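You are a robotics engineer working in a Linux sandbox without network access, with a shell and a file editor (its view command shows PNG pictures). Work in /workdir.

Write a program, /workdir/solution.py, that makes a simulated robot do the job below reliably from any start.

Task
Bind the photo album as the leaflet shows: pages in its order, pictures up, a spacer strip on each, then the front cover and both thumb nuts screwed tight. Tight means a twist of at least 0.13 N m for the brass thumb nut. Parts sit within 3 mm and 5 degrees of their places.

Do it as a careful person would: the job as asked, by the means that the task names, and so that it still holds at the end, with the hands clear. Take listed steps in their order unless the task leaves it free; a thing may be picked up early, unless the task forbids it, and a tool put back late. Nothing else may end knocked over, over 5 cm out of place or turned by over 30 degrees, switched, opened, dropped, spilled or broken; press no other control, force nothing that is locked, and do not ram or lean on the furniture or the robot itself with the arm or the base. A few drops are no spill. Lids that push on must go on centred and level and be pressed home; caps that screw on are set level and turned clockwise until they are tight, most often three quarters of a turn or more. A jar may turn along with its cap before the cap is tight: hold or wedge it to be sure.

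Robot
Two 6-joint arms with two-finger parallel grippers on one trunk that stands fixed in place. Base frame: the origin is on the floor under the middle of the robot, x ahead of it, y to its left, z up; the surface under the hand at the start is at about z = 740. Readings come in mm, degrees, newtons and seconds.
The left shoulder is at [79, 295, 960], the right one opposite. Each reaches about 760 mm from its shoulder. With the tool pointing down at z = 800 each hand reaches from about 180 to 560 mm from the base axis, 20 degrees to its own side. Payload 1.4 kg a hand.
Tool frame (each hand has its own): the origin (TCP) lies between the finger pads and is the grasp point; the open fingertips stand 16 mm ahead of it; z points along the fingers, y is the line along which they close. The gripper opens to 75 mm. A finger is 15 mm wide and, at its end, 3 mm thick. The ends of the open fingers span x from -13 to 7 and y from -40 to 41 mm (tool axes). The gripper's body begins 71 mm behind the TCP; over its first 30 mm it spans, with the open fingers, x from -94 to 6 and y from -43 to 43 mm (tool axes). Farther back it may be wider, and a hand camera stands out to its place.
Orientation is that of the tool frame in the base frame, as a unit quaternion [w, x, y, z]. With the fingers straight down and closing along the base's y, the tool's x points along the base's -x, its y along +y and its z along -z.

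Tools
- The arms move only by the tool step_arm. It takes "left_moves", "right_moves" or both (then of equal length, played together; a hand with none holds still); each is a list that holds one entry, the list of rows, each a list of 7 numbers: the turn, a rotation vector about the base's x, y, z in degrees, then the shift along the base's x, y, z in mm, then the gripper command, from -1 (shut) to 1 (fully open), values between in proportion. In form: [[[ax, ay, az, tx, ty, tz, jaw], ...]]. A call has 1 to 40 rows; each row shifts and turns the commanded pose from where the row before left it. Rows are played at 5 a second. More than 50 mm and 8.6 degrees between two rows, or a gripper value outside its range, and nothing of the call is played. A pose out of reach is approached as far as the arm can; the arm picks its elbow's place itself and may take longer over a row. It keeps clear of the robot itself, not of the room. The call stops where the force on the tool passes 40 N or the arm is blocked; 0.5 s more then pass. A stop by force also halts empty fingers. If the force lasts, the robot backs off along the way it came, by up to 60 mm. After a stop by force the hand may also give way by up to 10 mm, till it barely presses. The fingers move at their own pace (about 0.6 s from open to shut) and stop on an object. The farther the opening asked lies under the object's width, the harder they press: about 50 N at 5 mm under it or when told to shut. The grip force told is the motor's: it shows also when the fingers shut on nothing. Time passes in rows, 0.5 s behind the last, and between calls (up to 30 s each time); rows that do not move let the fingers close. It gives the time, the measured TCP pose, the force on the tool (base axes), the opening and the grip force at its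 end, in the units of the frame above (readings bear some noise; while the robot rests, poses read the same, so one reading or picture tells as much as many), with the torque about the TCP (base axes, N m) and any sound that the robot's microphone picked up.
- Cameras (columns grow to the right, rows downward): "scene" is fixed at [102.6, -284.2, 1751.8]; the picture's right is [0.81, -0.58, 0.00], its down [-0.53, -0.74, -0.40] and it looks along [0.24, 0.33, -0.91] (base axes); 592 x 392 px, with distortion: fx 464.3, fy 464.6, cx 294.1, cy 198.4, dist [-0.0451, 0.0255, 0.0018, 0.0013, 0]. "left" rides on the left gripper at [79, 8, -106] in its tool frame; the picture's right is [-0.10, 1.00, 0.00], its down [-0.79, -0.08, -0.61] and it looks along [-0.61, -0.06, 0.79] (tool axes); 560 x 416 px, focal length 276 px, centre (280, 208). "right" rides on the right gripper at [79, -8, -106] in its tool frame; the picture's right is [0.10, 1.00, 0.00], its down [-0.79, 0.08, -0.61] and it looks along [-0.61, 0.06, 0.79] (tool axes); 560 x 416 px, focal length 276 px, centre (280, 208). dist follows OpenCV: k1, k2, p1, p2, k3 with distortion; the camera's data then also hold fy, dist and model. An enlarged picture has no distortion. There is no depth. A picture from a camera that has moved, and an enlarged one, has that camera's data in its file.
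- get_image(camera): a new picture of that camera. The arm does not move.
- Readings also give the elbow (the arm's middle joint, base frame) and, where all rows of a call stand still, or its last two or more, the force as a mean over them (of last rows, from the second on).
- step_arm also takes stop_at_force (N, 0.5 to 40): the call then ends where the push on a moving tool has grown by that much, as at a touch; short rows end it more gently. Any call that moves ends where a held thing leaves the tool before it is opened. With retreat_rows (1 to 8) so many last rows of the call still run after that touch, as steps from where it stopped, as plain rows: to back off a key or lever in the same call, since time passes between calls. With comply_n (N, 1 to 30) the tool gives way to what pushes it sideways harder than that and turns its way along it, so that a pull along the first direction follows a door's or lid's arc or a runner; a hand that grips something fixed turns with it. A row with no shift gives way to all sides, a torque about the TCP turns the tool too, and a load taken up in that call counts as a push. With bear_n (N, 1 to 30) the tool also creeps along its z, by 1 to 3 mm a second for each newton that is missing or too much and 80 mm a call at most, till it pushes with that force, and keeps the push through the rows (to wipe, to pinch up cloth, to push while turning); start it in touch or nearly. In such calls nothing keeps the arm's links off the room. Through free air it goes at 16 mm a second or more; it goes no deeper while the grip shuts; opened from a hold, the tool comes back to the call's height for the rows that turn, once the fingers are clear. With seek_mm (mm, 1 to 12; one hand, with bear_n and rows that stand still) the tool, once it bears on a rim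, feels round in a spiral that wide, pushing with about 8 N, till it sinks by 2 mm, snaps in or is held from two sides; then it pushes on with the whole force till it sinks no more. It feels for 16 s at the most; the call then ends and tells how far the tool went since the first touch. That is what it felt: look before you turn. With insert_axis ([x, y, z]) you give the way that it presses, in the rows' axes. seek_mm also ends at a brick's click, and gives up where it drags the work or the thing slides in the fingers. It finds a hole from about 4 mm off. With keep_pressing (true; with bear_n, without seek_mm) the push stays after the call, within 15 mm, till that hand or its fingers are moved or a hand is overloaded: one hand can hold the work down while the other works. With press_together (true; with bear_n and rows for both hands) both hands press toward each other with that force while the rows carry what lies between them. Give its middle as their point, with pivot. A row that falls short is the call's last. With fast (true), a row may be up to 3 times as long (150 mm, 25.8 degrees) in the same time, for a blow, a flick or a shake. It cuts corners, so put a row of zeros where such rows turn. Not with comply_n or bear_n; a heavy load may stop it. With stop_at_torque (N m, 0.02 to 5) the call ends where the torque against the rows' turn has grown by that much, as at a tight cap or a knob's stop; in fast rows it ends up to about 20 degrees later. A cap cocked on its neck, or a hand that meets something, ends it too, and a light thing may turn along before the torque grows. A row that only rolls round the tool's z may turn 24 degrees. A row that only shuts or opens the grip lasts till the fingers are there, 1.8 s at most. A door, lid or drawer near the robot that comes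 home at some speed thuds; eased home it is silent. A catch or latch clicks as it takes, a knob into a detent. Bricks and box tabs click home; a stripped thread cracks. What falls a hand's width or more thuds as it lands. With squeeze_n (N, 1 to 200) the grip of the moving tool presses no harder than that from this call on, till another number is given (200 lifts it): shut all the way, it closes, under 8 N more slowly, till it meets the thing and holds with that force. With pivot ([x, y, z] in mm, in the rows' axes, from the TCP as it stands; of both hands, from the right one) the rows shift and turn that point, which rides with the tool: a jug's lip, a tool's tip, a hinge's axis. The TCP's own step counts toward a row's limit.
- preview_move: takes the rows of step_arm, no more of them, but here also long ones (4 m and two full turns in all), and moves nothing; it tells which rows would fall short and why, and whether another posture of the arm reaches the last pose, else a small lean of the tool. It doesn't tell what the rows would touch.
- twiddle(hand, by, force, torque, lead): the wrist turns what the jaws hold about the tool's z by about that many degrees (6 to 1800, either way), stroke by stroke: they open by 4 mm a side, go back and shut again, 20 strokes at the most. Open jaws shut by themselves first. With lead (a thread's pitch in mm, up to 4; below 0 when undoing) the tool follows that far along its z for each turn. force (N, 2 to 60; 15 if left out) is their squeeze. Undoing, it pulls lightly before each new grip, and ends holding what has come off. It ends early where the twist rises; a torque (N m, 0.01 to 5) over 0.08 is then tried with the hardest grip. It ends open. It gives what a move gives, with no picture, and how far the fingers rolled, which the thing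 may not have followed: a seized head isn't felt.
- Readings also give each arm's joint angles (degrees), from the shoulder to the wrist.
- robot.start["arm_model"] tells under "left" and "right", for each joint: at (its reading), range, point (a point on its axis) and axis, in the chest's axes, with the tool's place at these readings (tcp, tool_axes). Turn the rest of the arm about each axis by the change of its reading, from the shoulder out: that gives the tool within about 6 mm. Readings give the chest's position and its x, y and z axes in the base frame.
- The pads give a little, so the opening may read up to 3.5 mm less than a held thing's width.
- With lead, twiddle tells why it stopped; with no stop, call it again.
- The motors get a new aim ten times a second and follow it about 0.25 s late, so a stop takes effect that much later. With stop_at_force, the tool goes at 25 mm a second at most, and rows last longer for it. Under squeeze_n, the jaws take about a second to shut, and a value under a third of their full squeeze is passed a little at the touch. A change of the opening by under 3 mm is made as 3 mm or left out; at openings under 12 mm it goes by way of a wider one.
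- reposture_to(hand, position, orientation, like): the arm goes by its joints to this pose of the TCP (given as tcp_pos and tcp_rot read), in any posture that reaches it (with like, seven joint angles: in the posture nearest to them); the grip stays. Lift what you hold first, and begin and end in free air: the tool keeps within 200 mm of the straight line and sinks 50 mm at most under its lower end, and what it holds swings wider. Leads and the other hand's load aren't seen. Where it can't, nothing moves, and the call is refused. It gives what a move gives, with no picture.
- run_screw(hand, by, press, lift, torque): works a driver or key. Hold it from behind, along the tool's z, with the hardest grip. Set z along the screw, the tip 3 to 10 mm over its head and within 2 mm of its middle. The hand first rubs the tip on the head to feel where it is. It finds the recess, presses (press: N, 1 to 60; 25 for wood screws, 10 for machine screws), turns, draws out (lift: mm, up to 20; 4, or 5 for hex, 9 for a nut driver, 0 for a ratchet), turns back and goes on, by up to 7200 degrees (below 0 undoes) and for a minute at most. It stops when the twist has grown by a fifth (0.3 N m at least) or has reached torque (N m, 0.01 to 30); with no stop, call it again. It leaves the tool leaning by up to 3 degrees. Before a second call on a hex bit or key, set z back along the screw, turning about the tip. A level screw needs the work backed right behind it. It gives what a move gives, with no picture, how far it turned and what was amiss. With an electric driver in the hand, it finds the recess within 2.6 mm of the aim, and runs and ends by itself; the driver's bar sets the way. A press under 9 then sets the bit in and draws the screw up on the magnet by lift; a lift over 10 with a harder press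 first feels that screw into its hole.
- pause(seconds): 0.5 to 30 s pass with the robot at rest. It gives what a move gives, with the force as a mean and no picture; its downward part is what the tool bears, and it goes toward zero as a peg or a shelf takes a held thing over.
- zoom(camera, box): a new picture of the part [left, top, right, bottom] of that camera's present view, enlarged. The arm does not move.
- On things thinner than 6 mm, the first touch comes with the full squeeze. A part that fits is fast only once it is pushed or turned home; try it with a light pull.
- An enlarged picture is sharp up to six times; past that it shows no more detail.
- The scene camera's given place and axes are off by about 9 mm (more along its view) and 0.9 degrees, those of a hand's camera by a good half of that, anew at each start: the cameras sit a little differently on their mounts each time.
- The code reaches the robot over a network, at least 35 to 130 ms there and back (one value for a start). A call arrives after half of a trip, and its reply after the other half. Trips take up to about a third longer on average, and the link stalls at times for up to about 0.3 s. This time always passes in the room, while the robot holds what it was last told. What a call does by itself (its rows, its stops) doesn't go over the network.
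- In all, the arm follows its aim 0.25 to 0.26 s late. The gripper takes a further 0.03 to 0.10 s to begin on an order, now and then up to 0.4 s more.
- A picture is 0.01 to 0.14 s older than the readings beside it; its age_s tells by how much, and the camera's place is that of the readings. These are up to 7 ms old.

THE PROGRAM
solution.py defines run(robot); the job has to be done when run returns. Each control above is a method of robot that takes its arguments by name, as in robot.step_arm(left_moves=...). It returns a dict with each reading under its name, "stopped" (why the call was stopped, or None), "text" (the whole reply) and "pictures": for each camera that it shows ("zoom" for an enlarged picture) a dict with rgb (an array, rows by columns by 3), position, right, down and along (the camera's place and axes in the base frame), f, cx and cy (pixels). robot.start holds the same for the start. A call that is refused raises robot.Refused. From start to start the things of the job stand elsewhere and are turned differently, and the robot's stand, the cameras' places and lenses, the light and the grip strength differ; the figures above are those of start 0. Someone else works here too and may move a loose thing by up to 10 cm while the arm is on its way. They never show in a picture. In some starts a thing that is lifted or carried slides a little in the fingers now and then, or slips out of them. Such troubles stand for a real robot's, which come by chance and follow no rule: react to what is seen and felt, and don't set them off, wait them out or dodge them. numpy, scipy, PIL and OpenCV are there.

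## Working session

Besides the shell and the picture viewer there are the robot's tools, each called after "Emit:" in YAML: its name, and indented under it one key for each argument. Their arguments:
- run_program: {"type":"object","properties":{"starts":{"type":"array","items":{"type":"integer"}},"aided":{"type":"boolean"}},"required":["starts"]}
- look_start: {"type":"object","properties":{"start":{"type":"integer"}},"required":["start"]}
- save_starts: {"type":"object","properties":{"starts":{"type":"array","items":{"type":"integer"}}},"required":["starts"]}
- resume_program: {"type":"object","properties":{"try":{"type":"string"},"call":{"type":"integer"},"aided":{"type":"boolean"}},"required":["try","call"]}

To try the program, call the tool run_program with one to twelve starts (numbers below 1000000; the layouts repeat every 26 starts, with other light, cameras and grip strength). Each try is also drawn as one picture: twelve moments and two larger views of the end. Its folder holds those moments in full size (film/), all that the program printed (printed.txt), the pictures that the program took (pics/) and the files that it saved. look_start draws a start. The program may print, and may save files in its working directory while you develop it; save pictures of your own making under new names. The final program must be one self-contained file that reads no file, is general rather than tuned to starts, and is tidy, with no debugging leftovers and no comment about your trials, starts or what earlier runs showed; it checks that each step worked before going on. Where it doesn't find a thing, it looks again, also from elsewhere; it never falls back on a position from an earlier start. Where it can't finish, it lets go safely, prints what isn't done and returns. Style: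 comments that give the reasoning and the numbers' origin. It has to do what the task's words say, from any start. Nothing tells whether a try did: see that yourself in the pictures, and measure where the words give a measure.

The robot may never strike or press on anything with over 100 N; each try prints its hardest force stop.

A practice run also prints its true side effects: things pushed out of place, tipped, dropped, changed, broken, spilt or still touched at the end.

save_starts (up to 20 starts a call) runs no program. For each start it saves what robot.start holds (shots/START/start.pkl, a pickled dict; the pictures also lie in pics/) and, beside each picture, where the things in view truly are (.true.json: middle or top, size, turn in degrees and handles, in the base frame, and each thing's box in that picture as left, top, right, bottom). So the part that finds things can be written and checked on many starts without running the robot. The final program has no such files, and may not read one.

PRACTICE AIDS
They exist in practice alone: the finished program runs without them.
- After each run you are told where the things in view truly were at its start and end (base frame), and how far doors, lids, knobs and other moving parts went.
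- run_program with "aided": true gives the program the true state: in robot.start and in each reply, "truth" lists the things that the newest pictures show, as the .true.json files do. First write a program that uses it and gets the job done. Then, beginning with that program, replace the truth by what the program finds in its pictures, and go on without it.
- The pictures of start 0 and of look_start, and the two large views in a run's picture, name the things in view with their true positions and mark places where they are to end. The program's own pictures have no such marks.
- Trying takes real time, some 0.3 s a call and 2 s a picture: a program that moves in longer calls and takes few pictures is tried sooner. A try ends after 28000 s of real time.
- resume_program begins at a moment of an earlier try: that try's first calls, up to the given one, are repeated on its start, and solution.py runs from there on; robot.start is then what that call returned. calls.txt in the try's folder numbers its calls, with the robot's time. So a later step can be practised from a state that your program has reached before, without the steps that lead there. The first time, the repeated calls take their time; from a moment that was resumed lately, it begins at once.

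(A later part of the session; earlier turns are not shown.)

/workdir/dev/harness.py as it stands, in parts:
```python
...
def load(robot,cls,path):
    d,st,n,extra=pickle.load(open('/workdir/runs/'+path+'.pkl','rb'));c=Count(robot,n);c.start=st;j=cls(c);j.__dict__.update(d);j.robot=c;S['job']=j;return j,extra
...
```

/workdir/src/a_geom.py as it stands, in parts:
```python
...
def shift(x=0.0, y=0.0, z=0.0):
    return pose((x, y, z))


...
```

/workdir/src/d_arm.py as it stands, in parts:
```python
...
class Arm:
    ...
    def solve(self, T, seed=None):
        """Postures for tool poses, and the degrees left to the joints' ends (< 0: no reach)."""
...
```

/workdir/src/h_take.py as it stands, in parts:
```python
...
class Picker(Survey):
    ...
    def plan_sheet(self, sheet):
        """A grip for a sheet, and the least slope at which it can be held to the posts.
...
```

```bash
cd /workdir; cat src/g_survey.py src/h_take.py
```

```text
# ---------------------------------------------------------------- taking stock

JIG = corners((-60, 60), (-80, 80), [JIG_Z])
RACKS = corners((-150, 90), (-335, -195), [850])
TRAY = corners((-165, 70), (70, 270), [RAIL_Z])             # strips and nuts
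BOARD = corners((-260, 200), (-430, 400), [MAT_Z])          # with the table round it
BEHIND = corners((200, 350), (-300, 300), (750, 1010))      # where the leaflet stands

# Views from unlike sides teach the arms' models and show all the parts.
TOURS = dict(left=((JIG, (-0.5, 0.4, 1)), (TRAY, (-0.6, 0, 1)), (JIG, (0, 0.8, 1)),
                   (TRAY, (-0.2, -0.3, 1)), (JIG, (-1, 0.2, 0.8)), (TRAY, (-0.2, 0.3, 1))),
             right=((JIG, (-0.4, -0.5, 1)), (JIG, (-1, -0.3, 0.9)), (JIG, (0.2, -0.6, 1)),
                    (RACKS, (-0.3, 0.5, 1)), (RACKS, (-0.6, 0, 1)), (RACKS, (-0.2, -0.5, 1))))
IN_RACK = (2, 0.3, 0.3, 2, 0.5, 0.2)        # how a sheet may stand off in its slot


def around(part, margin):
    """The corners of a box round a part."""
    low, high = part.spans()[0]
    return apply(part.T, corners(*zip(low - margin, high + margin)))


class Survey(Rig):
    def __init__(self, robot):
        super().__init__(robot)
        self.sheets, self.spacers, self.nuts = {}, [], []

    def find_board(self):
        """Look for the board from high up, where nothing on the table can be in the way."""
        arm = self.left
        self.do(Path(self.right).to(self.rest_posture(self.right)))
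        for y, z, lean in ((140, 1080, 20), (40, 1060, 20), (280, 1100, 26), (140, 1060, 32), (140, 1040, 10)):
            self.do(Path(arm).to(self.reach(arm, shift(330, y, z) @ turn(z=-20) @ turn(y=-lean) @ DOWN)).rest(3))
            told = arm.tool() @ arm.mount
            picture = self.shoot(arm, View(told))
            if self.place_camera(picture, False):
                seen = picture.view.T
                arm.stand = shift(*seen[:2, 3]) @ turn(z=heading_of(seen @ inv(told))) @ shift(*-told[:2, 3])
                return arm.learn(seen)
        raise Trouble("the board with the back cover is not to be seen")

    def take_stock(self):
        unnamed = [make_sheet("pink", shift(x, y, 762) @ turn(x=-91.5) @ shift(z=-1)) for x, y in SLOTS]
        self.scene += unnamed
        self.find_board()
        pictures = []
        for arm in self.arms:
            for points, direction in TOURS[arm.side]:
                if not self.right.fixes:
                    self.trunk.T = self.right.stand = self.left.base
                    self.right.update()
                # An arm keeps a wide berth till its model has been taught.
                pictures.append(self.look(arm, points, direction, 300, margin=35 if len(arm.fixes) > 2 else 55))
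                if points is TRAY:
                    self.spacers += self.spot(arm, pictures[-1], make_spacer, [RAIL_Z], 5 - len(self.spacers))
                    self.nuts += self.spot(arm, pictures[-1], make_nut, [MAT_Z], 2 - len(self.nuts))
        self.name_sheets(unnamed, pictures)

    def spot(self, arm, wide, make, levels, count):
        """Add to the scene up to `count` parts of a kind that a hand sees lying at such heights."""
        mat = self.tone_at([wide], corners(range(-175, 120, 12), range(-370, 285, 12), [MAT_Z]))
        light = 0 if mat is None else mat - tone(COLOURS["mat"])
        found = []
        for level in levels if count > 0 else ():
            for T in guess_places(wide, make(np.eye(4)), level, BOARD, self.in_view(), light):
                part = make(T)
                settle(part, self.scene)
                if abs(part.T[2, 3] - level) > 7:       # nothing there to lie on: a shaded wall
                    continue
                if fit([wide], [part], [Freedom(part, (2, 2, 0.3, 0.3, 0.3, 2))], self.in_view())[0] < 0.35:
                    continue
                close = self.shoot(arm, wide.view, around(part, 10))
                share = fit([close], [part], [Freedom(part, (1, 1, 0.3, 0.3, 0.3, 1))], self.in_view())[0]
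                note("spot", part.name, part.T[:3, 3], round(heading_of(part.T)), round(share, 2))
                if share > 0.6:
                    found.append(part)
                    self.scene.append(part)
                    if len(found) == count:
                        return found
        return found

    def tone_at(self, pictures, points):
        """The typical tone that the pictures have at these points where nothing hides them."""
        found = []
        for picture in pictures:
            eye, u = picture.view.T[:3, 3], picture.project(points)
            depth = cast(self.in_view(), eye, unit(points - eye))[0]
            columns, rows = u[picture.shows(u) & (depth > norm(points - eye) - 0.5)].round().astype(int).T
            found.append(tone(picture.rgb[rows, columns]))
        found = np.vstack(found)
        return np.median(found, 0) if len(found) > 5 else None

    def name_sheets(self, unnamed, pictures):
        """Tell the sheets in the racks apart by the colour of their backs."""
        back = corners(range(-40, 41, 10), range(-130, -60, 10), [0])
        for sheet, direction in itertools.product(unnamed, ((-0.4, -0.6, 1), (0, -0.4, 1), None)):
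            if self.tone_at(pictures, apply(sheet.T, back)) is None:
                if direction is None:
                    raise Trouble("the back of a sheet in the racks is not to be seen")
                pictures.append(self.look(self.right, apply(sheet.T, back), direction, 250))
        seen = np.array([self.tone_at(pictures, apply(sheet.T, back)) for sheet in unnamed])
        names = PAGE_COLOURS + ("navy",)
        unlike = cdist(seen[:, 1:], tone([COLOURS[name] for name in names])[:, 1:], "sqeuclidean")
        self.sheets = {names[k]: make_sheet(names[k], unnamed[slot].T)
                       for slot, k in zip(*linear_sum_assignment(unlike))}
        self.scene = [body for body in self.scene if body not in unnamed] + list(self.sheets.values())
        for sheet in self.sheets.values():
            fit(pictures[:-4:-1], [sheet], [Freedom(sheet, IN_RACK)], self.scene)

    def read_leaflet(self):
        """The pages' colours in the leaflet's order."""
        target = BEHIND
        for arm, side in ((self.left, 0.15), (self.left, 0.35), (self.right, -0.15), (self.right, -0.35)):
            wide = self.look(arm, target, (-1, side, 0.5), 450)
            leaflet = make_leaflet(find_leaflet(wide))
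            fit([wide], [leaflet], [Freedom(leaflet, (4, 4, 4, 1, 1, 1))], self.scene, coarse=False)
            target = apply(leaflet.T, corners([0], (-210, 210), (100, 297)))
            order = self.order_in(self.shoot(arm, wide.view, target), leaflet)
            note("leaflet", leaflet.T[:3, 3], round(heading_of(leaflet.T), 1), order)
            if order:
                self.scene.append(leaflet)
                return order
        raise Trouble("the leaflet cannot be read")

    def order_in(self, picture, leaflet):
        """Read the hue of the punched margin in each drawing of a page; None if one is unclear.

        The steps stand five in a row, in cells of 80.4 by 86.2 mm; every second adds a page.
        """
        margin = (0, 185.5, 227) + np.linspace(-1, 1, 9)[:, None] * (0, -4.5, 9)      # in cell 1
        paper = corners([0], range(-190, -20, 10), [282])                             # beside the title
        patches = [margin - (0, 80.4 * (cell % 5), 86.2 * (cell // 5)) for cell in range(1, 10, 2)]
        tones = [self.tone_at([picture], apply(leaflet.T, X)) for X in patches + [paper]]
        if any(t is None for t in tones):
            return None
        hues = (np.array(tones[:-1]) - tones[-1])[:, 1:]
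        unlike = cdist(unit(hues), unit(tone([COLOURS[name] for name in PAGE_COLOURS])[:, 1:]))
        steps, colours = linear_sum_assignment(unlike ** 2)
        if norm(hues).min() < 0.35 or unlike[steps, colours].max() > 0.45:
            return None
        return [PAGE_COLOURS[k] for k in colours]


# ---------------------------------------------------------------- picking up

DESCENT = (0, 0, -12)
NUT_HEADING = -30   # of the hand that sets a nut on: the other one then sees between its fingers
LEANS = range(14, 45, 6)    # a hand reaches farther the more its fingers point away from the robot


# How parts stand from the back cover when their holes meet the tips of the posts.

def on_tips(slope):
    return shift(z=POST_HEIGHT) @ turn(x=-slope)


def nut_on_tip(x):
    return shift(x, 0, POST_HEIGHT) @ turn(z=NUT_HEADING)


# Poses of the tool from the parts. The fingertips stand 16 mm ahead of the tool's origin.

def sheet_grip(lean):
    """By the faces, 17 mm in from the free end."""
    return shift(-20, -122, 2) @ turn(x=90) @ turn(y=-lean) @ DOWN


def strip_grip(lean, ahead=9):
    """Across the middle, the strip this far ahead of the tool's origin."""
    return shift(z=1.5) @ turn(y=-lean) @ DOWN @ shift(3, 0, -ahead)


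def nut_grip(lean, heading=0):
    """By the upper 8 mm, so that the fingertips stay off the cover when the nut is home."""
    return shift(z=NUT_HEIGHT / 2) @ turn(z=heading) @ turn(y=-lean) @ DOWN @ shift(1.5, 0, -14 - lean / 25)


class Picker(Survey):
    def choose(self, arm, plans, ignore):
        """The first plan for whose tool poses the arm has ample reach and room, or else the best."""
        q, spare = arm.solve(np.concatenate(list(plans.values())))
        room = self.room(arm, q, ignore, 35, [])
        worst = np.minimum(np.where(spare < 0, -99, spare), room + 4).reshape(len(plans), -1).min(1)
        if worst.max() < 0:
            raise Trouble(f"the {arm.side} hand has no reach or no room for a grip")
        return list(plans)[np.argmax(worst > min(worst.max() - 1, 4))]

    def hover(self, arm, T):
        """Go to a tool pose. Returns a picture from there, and how the arm's model errs there."""
        self.travel(arm, self.reach(arm, T), way=DESCENT)
        if arm.jaw < 75:
            self.do(Path(arm).grip(75))
        wide = self.fix(arm)
        return wide, arm.tool() @ arm.mount @ inv(wide.view.T)

    def lift(self, arm, part, error, squeeze, way):
        """Shut the fingers on a part and raise it, if their opening shows that it is there."""
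        self.do(Path(arm).grip(0).rest(4), squeeze_n=squeeze)
        note("opening", part.name, arm.opening)
        if not 0.5 * part.width < arm.opening < part.width + 5:
            self.do(Path(arm).grip(min(75, arm.opening + 20)).rest(2).along(way))
            raise Lost(f"the {part.name} is not between the fingers")
        self.scene.remove(part)
        arm.load, arm.load_in_hand, arm.taken_at = part, inv(arm.tool()) @ error @ part.T, arm.tool()
        arm.load_in_lens = inv(arm.mount) @ arm.load_in_hand
        self.do(Path(arm).along(way))

    def plan_sheet(self, sheet):
        """A grip for a sheet, and the least slope at which it can be held to the posts.

        The flatter it is, the better it slides on, but the wrist has to stay above the
        sheets that are still in the racks.
        """
        arm = self.right
        plans = [(sheet_grip(lean), slope) for slope in range(16, 35) for lean in (22, 16, 28, 34, 40)]
        poses = [shift(z=z) @ T @ grip for grip, slope in plans
                 for T, heights in ((sheet.T, (0, 52)), (self.album.T @ on_tips(slope), (-4, 25))) for z in heights]
        q, spare = arm.solve(np.array(poses))
        good = ((spare > 3) & (self.room(arm, q, [sheet], 30, []) > 3)).reshape(-1, 4).all(1)
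        if not good.any():
            raise Trouble(f"there is no way to bring the {sheet.name} to the posts")
        return plans[good.argmax()]

    def take_sheet(self, sheet, grip):
        arm = self.right
        wide, error = self.hover(arm, shift(z=52) @ sheet.T @ grip)
        fit([wide], [sheet], [Freedom(sheet, IN_RACK)], self.in_view())
        self.do(Path(arm).grip(35).line(error @ sheet.T @ grip, 10))
        self.lift(arm, sheet, error, 30, -45 * sheet.T[:3, 1])

    def confirm(self, arm, view, part):
        """Look closely at a part under the hand: it may have been moved since it was last seen."""
        close = self.shoot(arm, view, around(part, 12))
        if fit([close], [part], [Freedom(part, (2, 2, 0.3, 0.3, 0.3, 2 * (not part.rods)))], self.in_view())[0] < 0.55:
            raise Lost(f"the {part.name} is no longer where it was")

    def take_spacer(self, spacer):
        arm = self.left
        if not -115 < heading_of(spacer.T) < 65:        # the wrist's range; both ends are alike
            spacer.T = spacer.T @ turn(z=180)
        # On the rails the fingers can reach past the strip; elsewhere they just touch the ground.
        tips = apply(spacer.T, corners((-8, 8), (-20, -12, 12, 20), [-5]))
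        raised = all(body.distance(tips).min() > 0 for body in self.scene + [KEEP_OUT])
        places = [shift(z=z) @ T for T in (spacer.T, self.album.T @ shift(z=35)) for z in (3, 40)]
        grips = {lean: strip_grip(lean, 9 if raised else 14) for lean in (*range(10, 46, 5), 5, 0)}
        grip = grips[self.choose(arm, {lean: places @ grip for lean, grip in grips.items()}, [spacer, self.album])]
        wide, error = self.hover(arm, shift(z=40) @ spacer.T @ grip)
        self.confirm(arm, wide.view, spacer)
        self.do(Path(arm).grip(42).line(error @ spacer.T @ grip, 8))
        self.lift(arm, spacer, error, 15, (0, 0, 40))

    def take_nut(self, nut, x):
        arm = self.left
        nut.T = nut.T @ turn(z=-heading_of(nut.T))
        heading, lean = self.choose(arm, {
            (heading, lean): [shift(z=z) @ T @ nut_grip(lean) for z in (0, 35)
                              for T in (nut.T @ turn(z=heading), self.album.T @ nut_on_tip(x))]
            for lean in LEANS for heading in (-30, 0, -60, 30, -90, 60, 90)}, [nut, self.album])
        nut.T, grip = nut.T @ turn(z=heading), nut_grip(lean)
        wide, error = self.hover(arm, shift(z=45) @ nut.T @ grip)
        self.confirm(arm, wide.view, nut)
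        self.do(Path(arm).grip(42).line(error @ shift(z=3) @ nut.T @ grip, 5).rest(1))
        # The pads are narrow and the nut is round, so the last millimetres are steered by sight.
        for _ in range(4):
            view = View(inv(error) @ arm.tool() @ arm.mount)
            close = self.shoot(arm, view, around(nut, 8))
            if fit([close], [nut], [Freedom(view, (2, 2, 2, 0, 0, 0))], self.in_view())[0] < 0.5:
                self.do(Path(arm).along((0, 0, 40)))
                raise Lost("the thumb nut is no longer where it was")
            miss = gap(view.T @ inv(arm.mount), nut.T @ grip)[:3]
            error = arm.tool() @ arm.mount @ inv(view.T)
            note("  grip miss", miss)
            if norm(miss) < 1.5:
                break
            self.do(Path(arm).along(-miss, CREEP).rest(1))
        self.lift(arm, nut, error, 20, (0, 0, 45))

    def search_for(self, make, near, levels):
        """Look for one more strip or nut, first round a place, then all over the board."""
        near = corners((-70, 70), (-70, 70), [MAT_Z]) + (*near[:2], 0)
        for points, direction in ((near, (-0.2, 0.2, 1)), (TRAY, (-0.5, 0, 1)), (near, (0.2, -0.3, 1)),
                                  (TRAY, (0.1, 0.4, 1)), (JIG, (-0.3, 0, 1)), (JIG, (0.3, 0.3, 1))):
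            for part in self.spot(self.left, self.look(self.left, points, direction, 320), make, levels, 1):
                return part
        raise Trouble(f"no further {make(np.eye(4)).name} is to be found")
```

```bash
cd /workdir; cat src/i_stack.py src/j_nuts.py
```

```text
# ---------------------------------------------------------------- stacking
# The holes leave under a millimetre of play, so while one hand threads a part onto the
# posts, the other one holds its camera to them.

SPINE = np.vstack([corners((-66, 66), (30, 88), (780, 832)),        # the space round the posts
                   corners((-45, -33, 33, 45), (58, 70), [828])])
SLIDE = np.array([3, 0.7, 3, 1, 3, 1])      # how a part may shift between the pads, in tool axes
STEADY = (0.3, 0.3, 0.3, 0.05, 0.05, 0.05)  # a camera that is meant to stand still


class Stacker(Picker):
    def __init__(self, robot):
        super().__init__(robot)
        self.stack = []

    def seat(self):
        """Where the next part belongs."""
        return self.album.T @ shift(z=sum(part.thickness for part in self.stack))

    def landmarks(self, play):
        """What a picture of the posts is fitted to, and how that may have shifted."""
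        loose = [Freedom(top, (play, play, 0.2, 0.1, 0.1, play)) for top in self.stack[-1:]]
        return ([self.board, self.album] + self.stack[-1:],
                [Freedom([self.album] + self.stack, (play, play, 0, 0, 0, play / 2))] + loose)

    def watch(self, eye, direction, work=None):
        """Take a hand's camera to the posts, clear of the other arm's postures at work."""
        wide = self.look(eye, SPINE, direction, 200, work)
        bodies, freedoms = self.landmarks(0.5)
        shares = fit([self.shoot(eye, wide.view, SPINE), wide], bodies,
                     freedoms + [Freedom(wide.view, (1, 1, 1, 0.3, 0.3, 0.3))], self.in_view())
        note("watch", shares, self.album.T[:3, 3], round(heading_of(self.album.T), 2))
        return wide.view

    def see_load(self, arm, view, doubt=1.0):
        """Find the part in a hand from the watching camera, and return how well it was seen."""
        part, eye = arm.load, self.other(arm)
        for doubt in (doubt, 2 * doubt + 1, 6):
            part.T = arm.tool() @ arm.load_in_hand
            own = View(part.T @ inv(arm.load_in_lens))
            holes = apply(part.T, corners((-45, 45), (-12, 12), (0, 3)) * (0.5 if part.rods else 1))
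            side = self.shoot(eye, view, around(part, 22) if part.rods else np.vstack([SPINE, holes]), other_view=own)
            bodies, freedoms = self.landmarks(0.2)
            freedoms.append(Freedom(view, STEADY))
            if arm is self.left:        # its own camera sees a strip or nut, but a sheet edge on
                close = self.shoot(arm, own, around(part, 30 if part.rods else 15))
                held = fit([close], [part], [Freedom(part, doubt * SLIDE / 2, arm.tool())], self.in_view())[0]
                freedoms = [Freedom([part, own], np.sqrt(doubt) * np.array([2, 2, 2, 0.4, 0.4, 0.4])),
                            Freedom(part, (0.3, 0.3, 0.3, 0.5, 0.5, 0.5))] + freedoms
                shares = fit([side, close], [part] + bodies, freedoms, self.in_view())
                shares[0] = min(shares[0], held)
            else:
                freedoms = [Freedom(part, doubt * SLIDE / 2 + (1, 1, 1, 0, 0, 0), arm.tool())] + freedoms
                shares = fit([side], [part] + bodies, freedoms, self.in_view())
            note("     seen", shares, doubt, end="")
            if shares[0] > 0.6:
                arm.load_in_hand, arm.load_in_lens = inv(arm.tool()) @ part.T, inv(own.T) @ part.T
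                return
        raise Trouble(f"the {part.name} is not to be seen in the hand")

    def thread(self, arm, place, direction, depth, push):
        """Steer the held part to its place on the tips of the posts, and `depth` down on them.

        It comes square to its own face, since that way the holes are widest, and is aimed
        `push` farther than it can go. Only then does a sloping part follow the posts.
        """
        part, eye = arm.load, self.other(arm)
        holes = np.array([[*hole, 0] for hole in part.holes] or [[0, 0, 0]])
        axes = (self.album.T @ place)[:3, :3]
        up, goal = axes[:, 2], -depth * axes[2]

        def above(height):
            return self.album.T @ place @ shift(z=height)

        def offsets():      # of the holes from the tips, in the part's axes
            return apply(inv(above(0)) @ part.T, holes) - holes

        work = [self.reach(arm, above(height) @ inv(arm.load_in_hand)) for height in (-4, 22)]
        view = self.watch(eye, direction, work)
        self.travel(arm, work[-1], way=-12 * up)
        self.see_load(arm, view, 2)
        held = inv(arm.tool(arm.aim)) @ part.T
        for attempt in range(30):
            self.do(Path(arm).run_up(self.reach(arm, above(5) @ inv(held), arm.aim), -12 * up))
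            self.see_load(arm, view)
            # Part of a small miss is chance, so only part of it is corrected.
            miss = gap(inv(above(5)) @ part.T, np.eye(4))
            held = held @ motion(miss * (1 if attempt == 0 or norm(miss[:3]) > 3 else 0.6))
            note(" miss", miss)
            if norm(offsets()[:, :2]).max() > 0.8 + 0.03 * attempt or norm(miss[3:5]) > 2:
                continue
            onto = -offsets().mean(0) * (0, 0, 1) - (0, 0, push)
            onward = goal - offsets().mean(0) * (0, 1, 0)
            self.do(Path(arm).along(axes @ onto, CREEP, arm.heading).along(axes @ onward, CREEP, arm.heading).rest(1))
            for nudge in range(4):
                self.see_load(arm, view)
                upright = offsets() @ axes.T
                note(" down", upright.ravel(), offsets()[:, 1], arm.force)
                if upright[:, 2].max() < -2.5 and norm(upright[:, :2]).max() < 1.8:
                    return view
                if nudge == 3 or norm(upright[:, :2]).max() > 3:
                    break
                # It rests on a tip: draw it toward the middle.
                toward = np.clip(goal - offsets().mean(0), -1, 1)
                self.do(Path(arm).along(axes @ toward, CREEP, arm.heading).rest(3))
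            self.do(Path(arm).along((depth + push + 9) * up, 3))
        raise Trouble(f"the {part.name} does not go onto the posts")

    def let_go(self, arm, place):
        part, arm.load = arm.load, None
        part.T = place
        self.scene.append(part)

    def lay_sheet(self, sheet, slope):
        arm = self.right
        # At the end of the sheet the wrist gives 7 mm for a newton, hence the long push.
        view = self.thread(arm, on_tips(slope), (0, np.tan(np.radians(slope + 3)), 1), 5, 5)
        self.let_go(arm, self.seat())
        # The lower finger eases the free end down, then draws out from under it.
        tool, path = arm.tool(), Path(arm)
        away = apply(self.seat(), (-20, -152, 12))
        for opening in range(12, 76, 9):
            tips = apply(tool, corners([0], (-opening / 2, opening / 2), [16]))
            if opening == 12 or tips[:, 2].min() > away[2]:
                tip = tips[tips[:, 2].argmin()]
                path.grip(opening).rest(1)
        ends = np.array([pose(away - tip) @ about(tip, turn(x=-steeper)) @ tool for steeper in range(0, 41, 2)])
        q, spare = arm.solve(ends, arm.aim)
        room = np.where(spare > 0, self.room(arm, q, self.stack + [sheet, self.album, self.board], 75), -99)
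        self.do(path.line(ends[np.minimum(room, 10).argmax()], 6).rest(2).along((0, -5, 35)))
        self.bed(sheet, self.left, view)

    def lay_spacer(self, spacer):
        arm = self.left
        view = self.thread(arm, on_tips(0), (0, -0.9, 1), 4, 1)
        # The fingertips end 6 mm under the strip and must stay above the photo.
        drop = spacer.T[2, 3] - self.seat()[2, 3] - 10
        self.do(Path(arm).along((0, 0, -max(drop, 0)), 4, arm.heading))
        self.let_go(arm, self.seat())
        self.do(Path(arm).grip(36).rest(2).along((0, 0, 45)).grip(75))
        self.bed(spacer, self.right, view)

    def height_over_seat(self, part, eye, view):
        """How far the higher hole of a part on the posts is above its place; None if not on them."""
        picture = self.shoot(eye, view, SPINE)
        holes, best = corners((-POST_X, POST_X), [0], [0]), (0, None)
        for hang in (0, 6, 15, 28):
            part.T = self.seat() @ shift(z=hang) @ turn(x=0.4 * hang * (part.colour != "brown"))
            spread = (0.6, 0.6, 4, 2, 3, 0.6) if hang else (0.6, 0.6, 0.7, 0.4, 0.4, 0.6)
            share = fit([picture], [part], [Freedom(part, spread)], self.in_view())[0]
            note(part.name, "seated", hang, gap(part.T, self.seat()), round(share, 2))
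            if share > best[0] + 0.05:
                best = share, part.T
            if best[0] > 0.75:
                break
        part.T = best[1] if best[0] > 0.5 else self.seat()
        return apply(inv(self.seat()) @ part.T, holes)[:, 2].max() if best[0] > 0.5 else None

    def bed(self, part, eye, view):
        """See that a part has slid down the posts, and push it home where it hangs on them."""
        for _ in range(4):
            height = self.height_over_seat(part, eye, view)
            if height is not None and height < 2.5:
                self.stack.append(part)
                return
            if height is not None:
                self.press_home(part)
            eye = self.left
            view = self.watch(eye, (0, 0.9, 1))
        raise Trouble(f"the {part.name} does not lie in its place on the posts")

    def press_home(self, part):
        """Push a part down the posts with the shut fingers: aimed 3 mm too deep, they press by 2 N.

        Off centre, it can rest on the small step where the thread ends, so they first rub it round.
        """
        arm, seat = self.left, self.seat() @ shift(x=-6, z=part.thickness - 4.5)
        top = shift(z=part.T[2, 3] - self.seat()[2, 3]) @ seat
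        places = [seat, shift(z=50) @ seat]
        grip = strip_grip(self.choose(arm, {lean: places @ strip_grip(lean, 17) for lean in LEANS}, self.scene), 17)
        over = self.album.T @ shift(x=-6, z=POST_HEIGHT + 12) @ grip
        _, error = self.hover(arm, over)
        path = Path(arm).grip(0).rest(4).line(error @ top @ grip, 3)
        for angle in np.radians(range(0, 541, 45)):
            path.line(error @ top @ shift(2.5 * np.cos(angle), 2.5 * np.sin(angle)) @ grip, CREEP)
        self.do(path.line(error @ seat @ grip, 3).shake().line(error @ over).grip(75))


# ---------------------------------------------------------------- the thumb nuts
# The hand cannot stand upright over the farther post, so it swings round a nut on a cone,
# stroke by stroke.

PITCH = 1.0         # mm a turn: the posts are M6
LEAD_IN = 4.4       # mm that a nut drops over its post before the thread takes it
TWIST = 0.2         # N m to be felt: the 0.13 asked for and a margin for the readings' error


class Screwing:
    """The left hand's strokes round one post."""

    def __init__(self, rig, x):
        self.rig, self.arm = rig, rig.left
        self.tip = rig.album.T @ shift(x, 0, POST_HEIGHT)
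        self.home = (inv(self.tip) @ rig.seat())[2, 3]      # the nut's height when it is down
        self.height = -LEAD_IN
        self.free = []          # twists read while the nut ran free: the joints' friction feigns them
        # Take the least lean that allows long strokes. Clockwise, the heading falls.
        headings, self.span = np.arange(80, -141, -5), ()
        for lean in LEANS:
            q, spare = self.arm.solve(np.array([self.tip @ shift(z=z) @ nut_grip(lean, heading)
                                                for z in (self.home, 8) for heading in headings]))
            roomy = rig.room(self.arm, q, [*rig.stack, *rig.nuts_on.values(), rig.album], 40, []) > 10
            for run in blobs(((spare > 5) & roomy).reshape(2, -1).all(0)[None], 8)[:1]:
                if min(len(run), 30) > len(self.span) + 2:
                    self.lean, self.span = lean, headings[run[:, 0]]
        if not len(self.span):
            raise Trouble("there is no room to turn a thumb nut")
        spare = max(0, len(self.span) - 37) // 2
        self.first, self.last = self.span[spare], self.span[-1 - spare]
        self.heading = (self.first + self.last) / 2

    def tool(self, heading, above=0.0):
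        return self.tip @ shift(z=self.height + above) @ nut_grip(self.lean, heading)

    def swing(self, path, heading, above):
        for between in np.linspace(self.heading, heading, int(abs(heading - self.heading) / 7) + 2)[1:]:
            path.to(self.arm.solve(self.tool(between, above), path.aim)[0], 50)
        self.heading = heading
        return path

    def regrip(self, squeeze):
        path = self.swing(Path(self.arm).grip(34).rest(2), self.first, 1.5)
        self.rig.do(path.along((0, 0, -1)).rest(1).grip(0).rest(4), squeeze_n=squeeze)
        if abs(self.arm.opening - 2 * NUT_RADIUS) > 4:
            raise Lost("the thumb nut is not on its post")

    def twist(self, heading):
        """Turn the nut on to this heading, bearing down a little, and return the twist felt."""
        self.height = max(self.home, self.height - PITCH * (self.heading - heading) / 360)
        self.rig.do(self.swing(Path(self.arm), heading, -1.5))
        lever = (self.arm.tool()[:3, 3] - self.tip[:3, 3]) / 1000
        return (self.arm.torque + np.cross(lever, self.arm.force))[2]

    def run_down(self):
        """Turn till the nut meets the cover."""
        stops = np.linspace(self.first, self.last, 4)[1:]
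        turns = (self.height - self.home) / PITCH + 1
        for _ in range(int(turns * 360 / (self.first - self.last)) + 1):
            self.regrip(28)         # the pads slip at about 0.19 N m with this squeeze
            felt = np.array([self.twist(heading) for heading in stops])
            note("stroke", round(self.height, 1), felt, self.arm.force, self.arm.opening)
            if self.height > self.home + 1 or not self.free:
                self.free.append(felt)
            if len(self.free) > 3 and (felt - np.median(self.free, 0))[1:].mean() > 0.09:
                return

    def tighten(self):
        """Go on in small steps with the full squeeze; returns the twist that it ends with."""
        felt, friction = [0, 0, 0], max(0, np.median(self.free))
        for _ in range(3):
            self.regrip(200)
            for heading in np.arange(self.first - 6, self.last, -6):
                felt.append(self.twist(heading) - friction)
                if min(felt[-3:]) > TWIST:
                    note("tight", np.array(felt[3:]), round(friction, 2))
                    return np.median(felt[-3:])
        note("not tight", np.array(felt[3:]), round(friction, 2))
        return np.median(felt[-10:])

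    def arrive(self):
        self.rig.park(self.rig.right)
        self.rig.hover(self.arm, self.tool(self.heading, 30))
        self.rig.do(Path(self.arm).grip(40).line(self.tool(self.heading, 2), 6))

    def leave(self):
        path = self.swing(Path(self.arm).grip(36).rest(2), (self.first + self.last) / 2, 3)
        self.rig.do(path.along((0, 0, 35)).grip(75))


class Binder(Stacker):
    def __init__(self, robot):
        super().__init__(robot)
        self.nuts_on, self.screwings = {}, {}       # by the x of their posts
        self.to_do = ["finding the parts and reading the leaflet", "all of the binding"]

    def set_nut(self, nut, x):
        arm = self.left
        self.thread(arm, nut_on_tip(x), (0.3, -1, 0.7), LEAD_IN, 1)
        self.do(Path(arm).along((0, 0, -2), CREEP, arm.heading).shake())
        self.let_go(arm, self.album.T @ shift(x, 0, POST_HEIGHT - LEAD_IN))
        self.nuts_on[x] = nut
        self.do(Path(arm).grip(36).rest(2).along((0, 0, 30)))
        self.screwings[x] = Screwing(self, x)
        self.screw_tight(x)

    def gap_under(self, nut, x):
        """How far a nut on its post is above the cover, seen from the side; None if it is not there."""
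        view = self.watch(self.left, (0, 1, 0.7))
        close = self.shoot(self.left, view, around(nut, 15))
        nut.T = self.seat() @ shift(x, 0, 2)
        share = fit([close], [nut], [Freedom(nut, (0.4, 0.4, 4, 0.5, 0.5, 0))], self.in_view())[0]
        note("nut gap", (inv(self.seat()) @ nut.T)[:3, 3], share)
        return (inv(self.seat()) @ nut.T)[2, 3] if share > 0.5 else None

    def screw_tight(self, x):
        hand = self.screwings[x]
        for _ in range(4):
            hand.tip = self.album.T @ shift(x, 0, POST_HEIGHT)
            hand.arrive()
            try:
                if hand.height > hand.home + 1:
                    hand.run_down()
                twist = hand.tighten()
            finally:
                hand.leave()
            space = self.gap_under(self.nuts_on[x], x)
            if space is None:
                raise Lost("the thumb nut is not on its post")
            hand.height = hand.home + max(space, 0)
            if space < 1.5 and twist > 0.15:
                print(f"A thumb nut is down on the cover and takes a twist of {twist:.2f} N m.")
                return
        raise Trouble("a thumb nut does not come tight")

    def fit_loose(self, stock, make, *steps):
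        """Do the steps with a strip or nut; one that has been moved or has slipped is found anew."""
        levels = [RAIL_Z, MAT_Z, self.seat()[2, 3] + 2]
        part = stock.pop(0) if stock else self.search_for(make, TRAY.mean(0), levels)
        for _ in range(6):
            try:
                for step in steps:
                    step(part)
                return
            except Lost as why:
                print(f"Looking again, as {why}.")
                self.left.load = None
                self.scene = [body for body in self.scene if body is not part]
                part = self.search_for(make, part.T[:3, 3], levels)
        raise Trouble(f"the {part.name} gets lost again and again")

    def fit_sheet(self, sheet):
        grip, slope = self.plan_sheet(sheet)
        note("slope", slope)
        self.take_sheet(sheet, grip)
        self.lay_sheet(sheet, slope)

    def fit_spacer(self):
        self.fit_loose(self.spacers, make_spacer, self.take_spacer, self.lay_spacer)

    def fit_nut(self, x):
        self.fit_loose(self.nuts, make_nut, partial(self.take_nut, x=x), partial(self.set_nut, x=x))

    def plan(self):
        """The steps of the leaflet, as pairs of a name and a deed."""
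        self.take_stock()
        steps = []
        for colour in self.read_leaflet():
            steps += [(f"the {colour} page", partial(self.fit_sheet, self.sheets[colour])),
                      ("its spacer strip", self.fit_spacer)]
        return steps + [("the front cover", partial(self.fit_sheet, self.sheets["navy"])),
                        ("the farther thumb nut", partial(self.fit_nut, POST_X)),
                        ("the nearer thumb nut", partial(self.fit_nut, -POST_X)),
                        ("trying the first nut again", partial(self.screw_tight, POST_X))]

    def bind(self):
        self.to_do, deeds = map(list, zip(*self.plan()))
        for deed in deeds:
            deed()
            self.to_do.pop(0)

    def stand_clear(self, arm):
        """Put back what a hand still holds, and take it out of the way."""
        if arm.load is not None and arm.opening > 0.4 * arm.load.width:
            self.travel(arm, self.reach(arm, shift(z=45) @ arm.taken_at), way=DESCENT)
            self.play(Path(arm).line(arm.taken_at, 4), stop_at_force=10)
            self.let_go(arm, arm.load.T)
            self.do(Path(arm).grip(min(75, arm.opening + 25)).rest(2).along((0, 0, 50)))
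        arm.load = None
        self.park(arm)


def run(robot):
    binder = Binder(robot)
    try:
        binder.bind()
        print("The album is bound.")
    except (Trouble, robot.Refused) as why:
        print(f"Stopped, as {why}. Not done: {', '.join(binder.to_do)}.")
    for arm in binder.arms:
        try:
            binder.stand_clear(arm)
        except (Trouble, robot.Refused) as why:
            print(f"The {arm.side} hand is not clear, as {why}.")
```

```bash
cd /workdir; cat dev/harness.py dev/full.py dev/ed.py dev/L dev/R dev/lib.py; cat solution.py
```

```text
import lib,os
from lib import *
class Count:
    def __init__(s,r,n=0):s.r=r;s.n=n;s.start=r.start;s.Refused=r.Refused;s.last=None
    def __getattr__(s,k):
        f=getattr(s.r,k)
        def g(**kw):
            s.n+=1;s.last=f(**kw);return s.last
        return g
S=dict(job=None,quiet=False,k=0)
_fit=lib.fit
def fit(pictures,bodies,freedoms,scene,*a,**kw):
    T0=[f.things[0].T for f in freedoms];r=_fit(pictures,bodies,freedoms,scene,*a,**kw);n=S['job'].robot.n;S['k']+=1
    os.makedirs('o',exist_ok=True)
    for i,p in enumerate(pictures[:2]):cv2.imwrite(f'o/{n:04d}_{S["k"]}{"ab"[i]}.jpg',overlay(p,bodies,scene)[...,::-1])
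    if S.get('keep'):S['rec'].append(pickle.loads(pickle.dumps((n,[(cv2.imencode('.png',p.rgb)[1],p.f,p.centre,p.view.T,cv2.imencode('.png',p.hidden)[1]) for p in pictures],bodies,scene))))
    with open('fits.txt','a') as o:print(n,S['k'],[b.name for b in bodies],r,*[gap(f.things[0].T,t) for f,t in zip(freedoms,T0)],file=o)
    return r
lib.fit=fit
def begin(robot,cls):
    S['job']=j=cls(Count(robot));return j
def snap(j,name,**extra):
    r=j.robot;j.robot=None;pickle.dump((j.__dict__,r.start,r.n,extra),open(f'{name}.pkl','wb'));j.robot=r;print('SNAP',name,r.n)
def load(robot,cls,path):
    d,st,n,extra=pickle.load(open('/workdir/runs/'+path+'.pkl','rb'));c=Count(robot,n);c.start=st;j=cls(c);j.__dict__.update(d);j.robot=c;S['job']=j;return j,extra
def truth(j,word):
    return [(t['name'][:6],t.get('centre'),t.get('yaw'),t.get('tilt'),t.get('foot_top_z')) for t in j.robot.get_image(camera='scene')['truth'] if word in t['name']]
def keep(p,name):cv2.imwrite(f'{name}.png',p.rgb[...,::-1])

def unrec(path):
    out=[]
    for n,ps,bodies,scene in pickle.load(open('/workdir/runs/'+path+'/rec.pkl','rb')):
        P=[]
        for im,f,c,T,h in ps:
            p=Picture(dict(rgb=cv2.imdecode(im,1),f=f,cx=c[0]+.5,cy=c[1]+.5),View(T));p.hidden=cv2.imdecode(h,0);P.append(p)
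        out.append((n,P,bodies,scene))
    return out
def guarded(f):
    def run(robot):
        S['rec']=[]
        import contextlib,traceback
        with open('log.txt','w') as o:
            try:
                with contextlib.redirect_stdout(o):f(robot)
            except Exception as e:traceback.print_exc(file=o);print('FAILED',repr(e))
        pickle.dump(S['rec'],open('rec.pkl','wb'))
    return run

def tstate(j):
    A=None;out=[]
    T=j.robot.get_image(camera='scene').get('truth',[])
    return ' '.join(f"{t['name'].replace('album ','')[:6]}{[int(c) for c in t['centre']]}/{t['tilt']}" for t in T if any(w in t['name'] for w in('page','spacer','cover','nut')))
def full(robot,frm=None,upto=99):
    """whole job with snapshots after each step; frm='RUN/k' resumes"""
    if frm:
        j,x=load(robot,Binder,frm);k0=x['k'];order=x['order']
        j.take_stock=lambda:None;j.read_leaflet=lambda:order
        steps=j.plan();del j.take_stock,j.read_leaflet
    else:
        j=begin(robot,Binder);steps=j.plan();k0=0;order=[n.split()[1] for n,_ in steps[:10:2]];print(order);snap(j,'0',k=0,order=order)
    for k in range(k0,min(upto,len(steps))):
        print('==',k,steps[k][0],j.robot.n);steps[k][1]();snap(j,str(k+1),k=k+1,order=order)
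    if upto>14:
        for a in j.arms:j.stand_clear(a)
        print('DONE')
    return j
import sys; sys.path.insert(0,'/workdir/dev')
from harness import *
@guarded
def run(robot): full(robot)
def sub(f,a,b):
    import glob
    f=glob.glob(f'/workdir/src/{f}_*.py')[0] if len(f)==1 else f
    s=open(f).read();assert s.count(a)==1,(f,s.count(a),a);open(f,'w').write(s.replace(a,b))
def cut(f,a,b,new):
    """replace from a up to (not including) b; b None = end"""
    import glob
    f=glob.glob(f'/workdir/src/{f}_*.py')[0]
    s=open(f).read();i=s.index(a);j=len(s) if b is None else s.index(b,i+1);open(f,'w').write(s[:i]+new+s[j:])
#!/bin/bash
# compact log view
grep -v -e SNAP -e '^spot' /workdir/runs/$1/log.txt | sed -E 's/ +/ /g; s/\[ /[/g; s/ \]/]/g; s/([^0-9])0\./\1./g' | cut -c1-170
#!/bin/bash
# anomalies of a batch
cd /workdir
for r in $(ls runs | grep ^$1); do echo "#### $r $(grep -c '^==' runs/$r/log.txt) steps, calls: $(grep SNAP runs/$r/log.txt | awk '{printf "%d ",$3-p;p=$3}')"; dev/L $r | grep -e '^Looking' -e 'tight \[' -e 'seated [1-9].*\.[6-9].\?$' -e '^lib\.' -e 'Error' -e DONE -e '^!' | cut -c1-150 | tail -${2:-14}; done
# development view of the program: all parts in one namespace
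import glob as _g
for _f in sorted(_g.glob('/workdir/src/[a-z]_*.py')): exec(compile(open(_f).read(),_f,'exec'))
import pickle,time
note=print
np.set_printoptions(precision=2,suppress=True,linewidth=170)
def overlay(pic,bodies,scene,S=1.5,mask=True):
    im=pic.rgb.copy()
    im=cv2.resize(im,None,fx=S,fy=S,interpolation=cv2.INTER_CUBIC)
    if mask:
        cs,_=cv2.findContours(cv2.resize(pic.hidden,im.shape[1::-1]),cv2.RETR_LIST,cv2.CHAIN_APPROX_NONE);cv2.drawContours(im,cs,-1,(0,200,255),1)
    if bodies:
        e=Edges(pic,bodies,scene)
        if len(e.u):
            o,w=e.candidates(3);ok=((abs(o)<1.3)&(w>0)).any(1)
            for u,k,t in zip(e.u,ok,e.telling):cv2.circle(im,tuple(np.round(((u+.5)*S-.5)*8).astype(int)),7,(0,255,0) if k else(255,0,0) if t else (255,160,160),-1,cv2.LINE_AA,3)
    return im
def sheet(ims,cols,f='/workdir/v/a.png',size=None):
    if size:ims=[cv2.resize(i,size,interpolation=cv2.INTER_AREA) for i in ims]
    h=max(i.shape[0] for i in ims);w=max(i.shape[1] for i in ims);M=np.zeros((h*-(-len(ims)//cols),w*cols,3),np.uint8)
    for k,i in enumerate(ims):M[k//cols*h:k//cols*h+i.shape[0],k%cols*w:k%cols*w+i.shape[1]]=i
    cv2.imwrite(f,M[...,::-1])
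import sys; sys.path.insert(0,'/workdir/dev')
from harness import *
@guarded
def run(robot):
    j,x=load(robot,Binder,'034_start51/0');sheet=j.sheets['pink'];arm=j.right
    grip,slope=j.plan_sheet(sheet)
    raw=Arm(j.robot.start,'right');pl=j.play
    def play(p,**k):
        r=pl(p,**k);print(len(p.rows),[np.array(x[3:6]).round().astype(int).tolist() for x in p.rows[-16:]],j.robot.last['text'][:200].split('time')[0]);return r
    j.play=play
    def tr(name,n=5):
        print(name,'heading',arm.heading,'droop',arm.droop,arm.angles);qc=raw.solve(arm.command,arm.angles)[0]
        for k in range(n):
            r=j.robot.last;print('  ',r['time'],arm.angles-qc,gap(arm.reading,arm.command)[:3],arm.force)
            j.take(j.robot.pause(seconds=.5))
    j.travel(arm,j.reach(arm,shift(z=52)@sheet.T@grip),way=DESCENT);tr('hover')
    j.do(Path(arm).grip(35).line(sheet.T@grip,10));tr('down')
    j.do(Path(arm).along((0,0,30),2));tr('up slow',3)
    j.do(Path(arm).along((0,0,-30),2));tr('down slow',3)
    print(list(j.robot.get_image(camera='right')))
```

```bash
cd /workdir; for r in 035 036 037; do echo "### $r"; cut -c1-400 runs/${r}_start51/log.txt | tail -40; done; ls runs/037_start51; tail -20 runs/037_start51/calls.txt
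```

```text
### 035
[[  -0.96    0.      0.28  -20.  ]
 [   0.28    0.      0.96 -122.  ]
 [  -0.      1.     -0.      2.  ]
 [   0.      0.      0.      1.  ]] 27 [[   1.      0.      0.     45.12]
 [  -0.     -0.05    1.   -265.77]
 [   0.     -1.     -0.05  762.01]
 [   0.      0.      0.      1.  ]]
[[   1.      0.     -0.     45.55]
 [   0.     -0.05    1.   -265.82]
 [   0.     -1.     -0.05  762.02]
 [   0.      0.      0.      1.  ]] [ 4.11  2.07  3.88 -0.03 -0.1   0.29]
a [-0.59 -0.51  6.22 -0.44 -0.24  0.18] [ 0.13 -0.3  -0.82  1.    0.46 -0.17] [7.2 2.4 0.7] [-0.02  0.02 -0.03] 35.0 [580.0, -165.0, 826.0] 90.0 93
    True [ 3.15  1.76  8.91 -0.55 -0.57  0.09]
[16.02 56.91 41.58 67.16 97.53 14.51]
b [ 1.21  1.37 14.52  0.29 -1.18  0.09] [ 0.13 -1.   -1.32  1.11  0.06  0.03] [1.7 1.1 1.8] [ 0.11  0.04 -0.09] 3.5 [580.0, -164.0, 826.0] 91.0 94
    True [ 5.43  3.59 18.05  0.26 -1.6  -0.  ]
None
c0 [ 0.56  1.18 13.12  0.24 -0.99  0.09] [ 0.11 -1.2   0.26 -0.08  0.06  0.01] [-5.3 -2.   0.1] [ 0.15  0.   -0.03] 3.5 [580.0, -164.0, 826.0] 90.0 94
    True [ 5.41  3.56 18.14  0.24 -1.6  -0.03]
None
c1 [ 1.66  1.51 13.94  0.21 -0.9   0.09] [ 0.09 -0.64 -0.08 -0.21  0.05 -0.01] [-7.7 -3.  -0.5] [ 0.17 -0.15 -0.12] 3.5 [580.0, -164.0, 826.0] 87.0 94
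    True [ 5.87  3.58 18.3   0.17 -1.39 -0.04]
None
c2 [ 2.07  1.62 15.02  0.18 -0.81  0.09] [ 0.07 -0.43  0.19 -0.59  0.05 -0.04] [-5.1 -2.9 -0.2] [ 0.2  -0.08 -0.1 ] 3.5 [580.0, -164.0, 826.0] 86.0 94
    True [ 6.02  3.56 18.55  0.14 -1.29 -0.06]
None
c3 [ 3.    1.98 15.39  0.15 -0.62 -0.01] [ 0.04  0.22 -0.22 -0.63  0.04  0.04] [-5.  -2.2 -1.4] [ 0.14 -0.17 -0.07] 3.5 [580.0, -164.0, 826.0] 83.0 94
    True [ 6.57  3.57 18.89  0.1  -1.06 -0.06]
None
c4 [ 3.76  2.12 16.95  0.12 -0.62  0.09] [ 0.02  0.39  0.02 -1.04  0.04 -0.08] [-4.4 -2.5 -2.8] [ 0.19 -0.18 -0.03] 3.5 [580.0, -164.0, 827.0] 82.0 94
    True [ 6.53  3.57 19.45  0.05 -0.95 -0.09]
None
c5 [ 4.4   2.38 18.07  0.12 -0.53 -0.01] [ 0.    0.66  0.15 -1.35  0.03  0.  ] [-3.1 -1.  -3. ] [ 0.16 -0.13 -0.06] 3.5 [580.0, -164.0, 827.0] 82.0 94
    True [ 6.59  3.63 20.02  0.02 -0.87 -0.1 ]
### 036
hover heading [ 1 -1  1 -1  1  1] droop [ 0.14  0.91  1.   -1.   -0.09  0.11]
   107.7 [-0.04  1.56  1.3  -3.42 -0.42 -0.24] [  9.    2.7 -18.2] [-20.5  -6.4  -9.6]
Traceback (most recent call last):
  File "/workdir/dev/harness.py", line 44, in run
    with contextlib.redirect_stdout(o):f(robot)
                                       ~^^^^^^^
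  File "solution.py", line 14, in run
    j.travel(arm,j.reach(arm,shift(z=52)@sheet.T@grip),way=DESCENT);tr('hover')
                                                                    ~~^^^^^^^^^
  File "solution.py", line 13, in tr
    j.take(j.robot.get_image(camera='right'))
    ~~~~~~^^^^^^^^^^^^^^^^^^^^^^^^^^^^^^^^^^^
  File "/workdir/src/f_rig.py", line 257, in take
    arm.read(reply)
    ~~~~~~~~^^^^^^^
  File "/workdir/src/d_arm.py", line 48, in read
    w, x, y, z = reply[self.side + "_tcp_rot"]
                 ~~~~~^^^^^^^^^^^^^^^^^^^^^^^^
KeyError: 'left_tcp_rot'
### 037
48 [[1, 0, 1], [1, 0, 1], [1, 0, 1], [1, 0, 1], [1, 0, 1], [1, 0, 1], [1, 0, 1], [1, 0, 1], [1, 0, 1], [0, 0, 1], [1, 0, 1], [1, 0, 1], [1, 0, 1], [1, 0, 1], [0, 0, 1], [0, 0, 0]] 
Traceback (most recent call last):
  File "/workdir/dev/harness.py", line 44, in run
    with contextlib.redirect_stdout(o):f(robot)
                                       ~^^^^^^^
  File "solution.py", line 16, in run
    j.travel(arm,j.reach(arm,shift(z=52)@sheet.T@grip),way=DESCENT);tr('hover')
    ~~~~~~~~^^^^^^^^^^^^^^^^^^^^^^^^^^^^^^^^^^^^^^^^^^^^^^^^^^^^^^^
  File "/workdir/src/f_rig.py", line 301, in travel
    self.do(path.rest(2) if way is None else path.run_up(goal, way))
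    ~~~~~~~^^^^^^^^^^^^^^^^^^^^^^^^^^^^^^^^^^^^^^^^^^^^^^^^^^^^^^^^^
  File "/workdir/src/f_rig.py", line 266, in do
    raise Trouble(f"the {arm.side} arm stopped: {stopped}")
lib.Trouble: the right arm stopped: stopped in row 36 (right hand): the force on the tool passed its limit at 40 N (the readings are from after the stop); the commanded pose is now the measured one
calls.txt
film
film.png
log.txt
pics
printed.txt
rec.pkl
solution.py
32 54.5 s step_arm
33 55.9 s step_arm
34 56.0 s get_image
35 61.6 s step_arm
36 63.0 s step_arm
37 63.1 s get_image
38 70.3 s step_arm
39 71.7 s step_arm
40 71.8 s get_image
41 75.5 s step_arm
42 76.9 s step_arm
43 76.9 s get_image
44 80.1 s step_arm
45 81.7 s step_arm
46 82.0 s get_image
47 90.1 s step_arm
48 91.7 s step_arm
49 91.9 s get_image
50 96.1 s zoom
51 104.7 s step_arm
```

```bash
cd /workdir; cat > /tmp/a.py <<'E'
import sys; sys.path.insert(0,'/workdir/dev')
from harness import *
class R: start=None; Refused=Exception
for st,col in ((51,'pink'),(44,'pink'),(32,'pink'),(45,'green'),(28,'pink')):
    j,x=load(R,Binder,f'034_start{st}/0');arm=j.right
    print(st, arm.base[:3,3])
    for c,sheet in j.sheets.items():
        grip,slope=j.plan_sheet(sheet)
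        lean=np.degrees(np.arcsin(grip[0,2]))
        print(' ',c,'*' if c==col else ' ',sheet.T[:2,3].round(),round(lean),slope,[arm.solve(shift(z=z)@sheet.T@grip)[0][1:4].round() for z in (0,52,64)])
E
python /tmp/a.py
```

```text
51 [-514.5   -86.1     6.23]
  orange   [  45. -196.] 22 28 [array([55., 48., 58.]), array([60., 27., 74.]), array([64., 23., 82.])]
  pink * [  45. -266.] 16 27 [array([55., 48., 63.]), array([60., 27., 79.]), array([64., 23., 87.])]
  green   [  45. -336.] 16 27 [array([49., 58., 58.]), array([51., 44., 71.]), array([52., 39., 74.])]
  yellow   [-105. -196.] 28 21 [array([ 19., 108.,  32.]), array([ 16., 100.,  43.]), array([16., 97., 46.])]
  purple   [-105. -266.] 16 27 [array([ 20., 104.,  42.]), array([17., 96., 54.]), array([17., 94., 56.])]
  navy   [-105. -336.] 16 27 [array([ 15., 111.,  38.]), array([ 12., 103.,  50.]), array([ 11., 101.,  53.])]
44 [-416.31  -37.79   -1.63]
  orange   [  45. -196.] 16 27 [array([31., 87., 49.]), array([29., 77., 60.]), array([29., 75., 63.])]
  pink * [  45. -266.] 16 27 [array([26., 94., 45.]), array([24., 85., 56.]), array([24., 83., 59.])]
  green   [  45. -336.] 16 27 [array([24., 98., 43.]), array([21., 89., 55.]), array([21., 86., 57.])]
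  yellow   [-105. -196.] 28 21 [array([ -4., 132.,  32.]), array([ -8., 123.,  45.]), array([ -8., 121.,  47.])]
  purple   [-105. -266.] 16 27 [array([ -4., 130.,  40.]), array([ -7., 121.,  53.]), array([ -8., 118.,  56.])]
  navy   [-105. -336.] 16 27 [array([ -9., 134.,  39.]), array([-12., 124.,  52.]), array([-12., 122.,  55.])]
32 [-512.73  -46.     -7.24]
  orange   [  45. -196.] 22 28 [array([50., 55., 56.]), array([52., 39., 69.]), array([54., 33., 74.])]
  pink * [  45. -266.] 16 27 [array([51., 52., 62.]), array([55., 33., 78.]), array([59., 23., 84.])]
  green   [  46. -336.] 16 27 [array([48., 57., 59.]), array([50., 41., 73.]), array([52., 36., 77.])]
  yellow   [-105. -196.] 28 21 [array([ 13., 113.,  31.]), array([ 10., 104.,  42.]), array([ 10., 102.,  45.])]
  purple   [-105. -266.] 16 27 [array([ 16., 107.,  43.]), array([14., 98., 54.]), array([14., 95., 57.])]
  navy   [-105. -336.] 16 27 [array([ 14., 110.,  41.]), array([ 11., 101.,  52.]), array([11., 99., 55.])]
45 [-474.39 -145.58   -1.94]
  orange   [  45. -196.] 22 29 [array([52., 52., 59.]), array([55., 34., 73.]), array([58., 26., 79.])]
  pink   [  45. -266.] 16 27 [array([48., 58., 60.]), array([50., 44., 73.]), array([51., 39., 77.])]
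  green * [  45. -336.] 16 27 [array([41., 70., 54.]), array([41., 59., 66.]), array([41., 55., 69.])]
  yellow   [-106. -196.] 28 22 [array([ 20., 105.,  37.]), array([17., 96., 48.]), array([17., 94., 51.])]
  purple   [-105. -266.] 16 27 [array([ 18., 106.,  45.]), array([15., 97., 56.]), array([15., 95., 59.])]
  navy   [-106. -336.] 16 27 [array([  9., 117.,  40.]), array([  6., 108.,  51.]), array([  6., 106.,  54.])]
28 [-527.02  -43.23    4.23]
  orange   [  45. -196.] 22 28 [array([55., 49., 57.]), array([59., 29., 73.]), array([63., 23., 80.])]
  pink * [  45. -266.] 22 28 [array([48., 61., 51.]), array([49., 48., 63.]), array([50., 44., 66.])]
  green   [  46. -336.] 16 27 [array([54., 50., 61.]), array([57., 32., 76.]), array([61., 23., 82.])]
  yellow   [-105. -196.] 28 22 [array([ 17., 111.,  29.]), array([ 13., 103.,  40.]), array([ 13., 101.,  43.])]
  purple   [-105. -266.] 16 27 [array([ 20., 104.,  41.]), array([17., 96., 52.]), array([17., 94., 55.])]
  navy   [-106. -336.] 16 27 [array([ 17., 108.,  39.]), array([ 14., 100.,  50.]), array([14., 98., 53.])]
```

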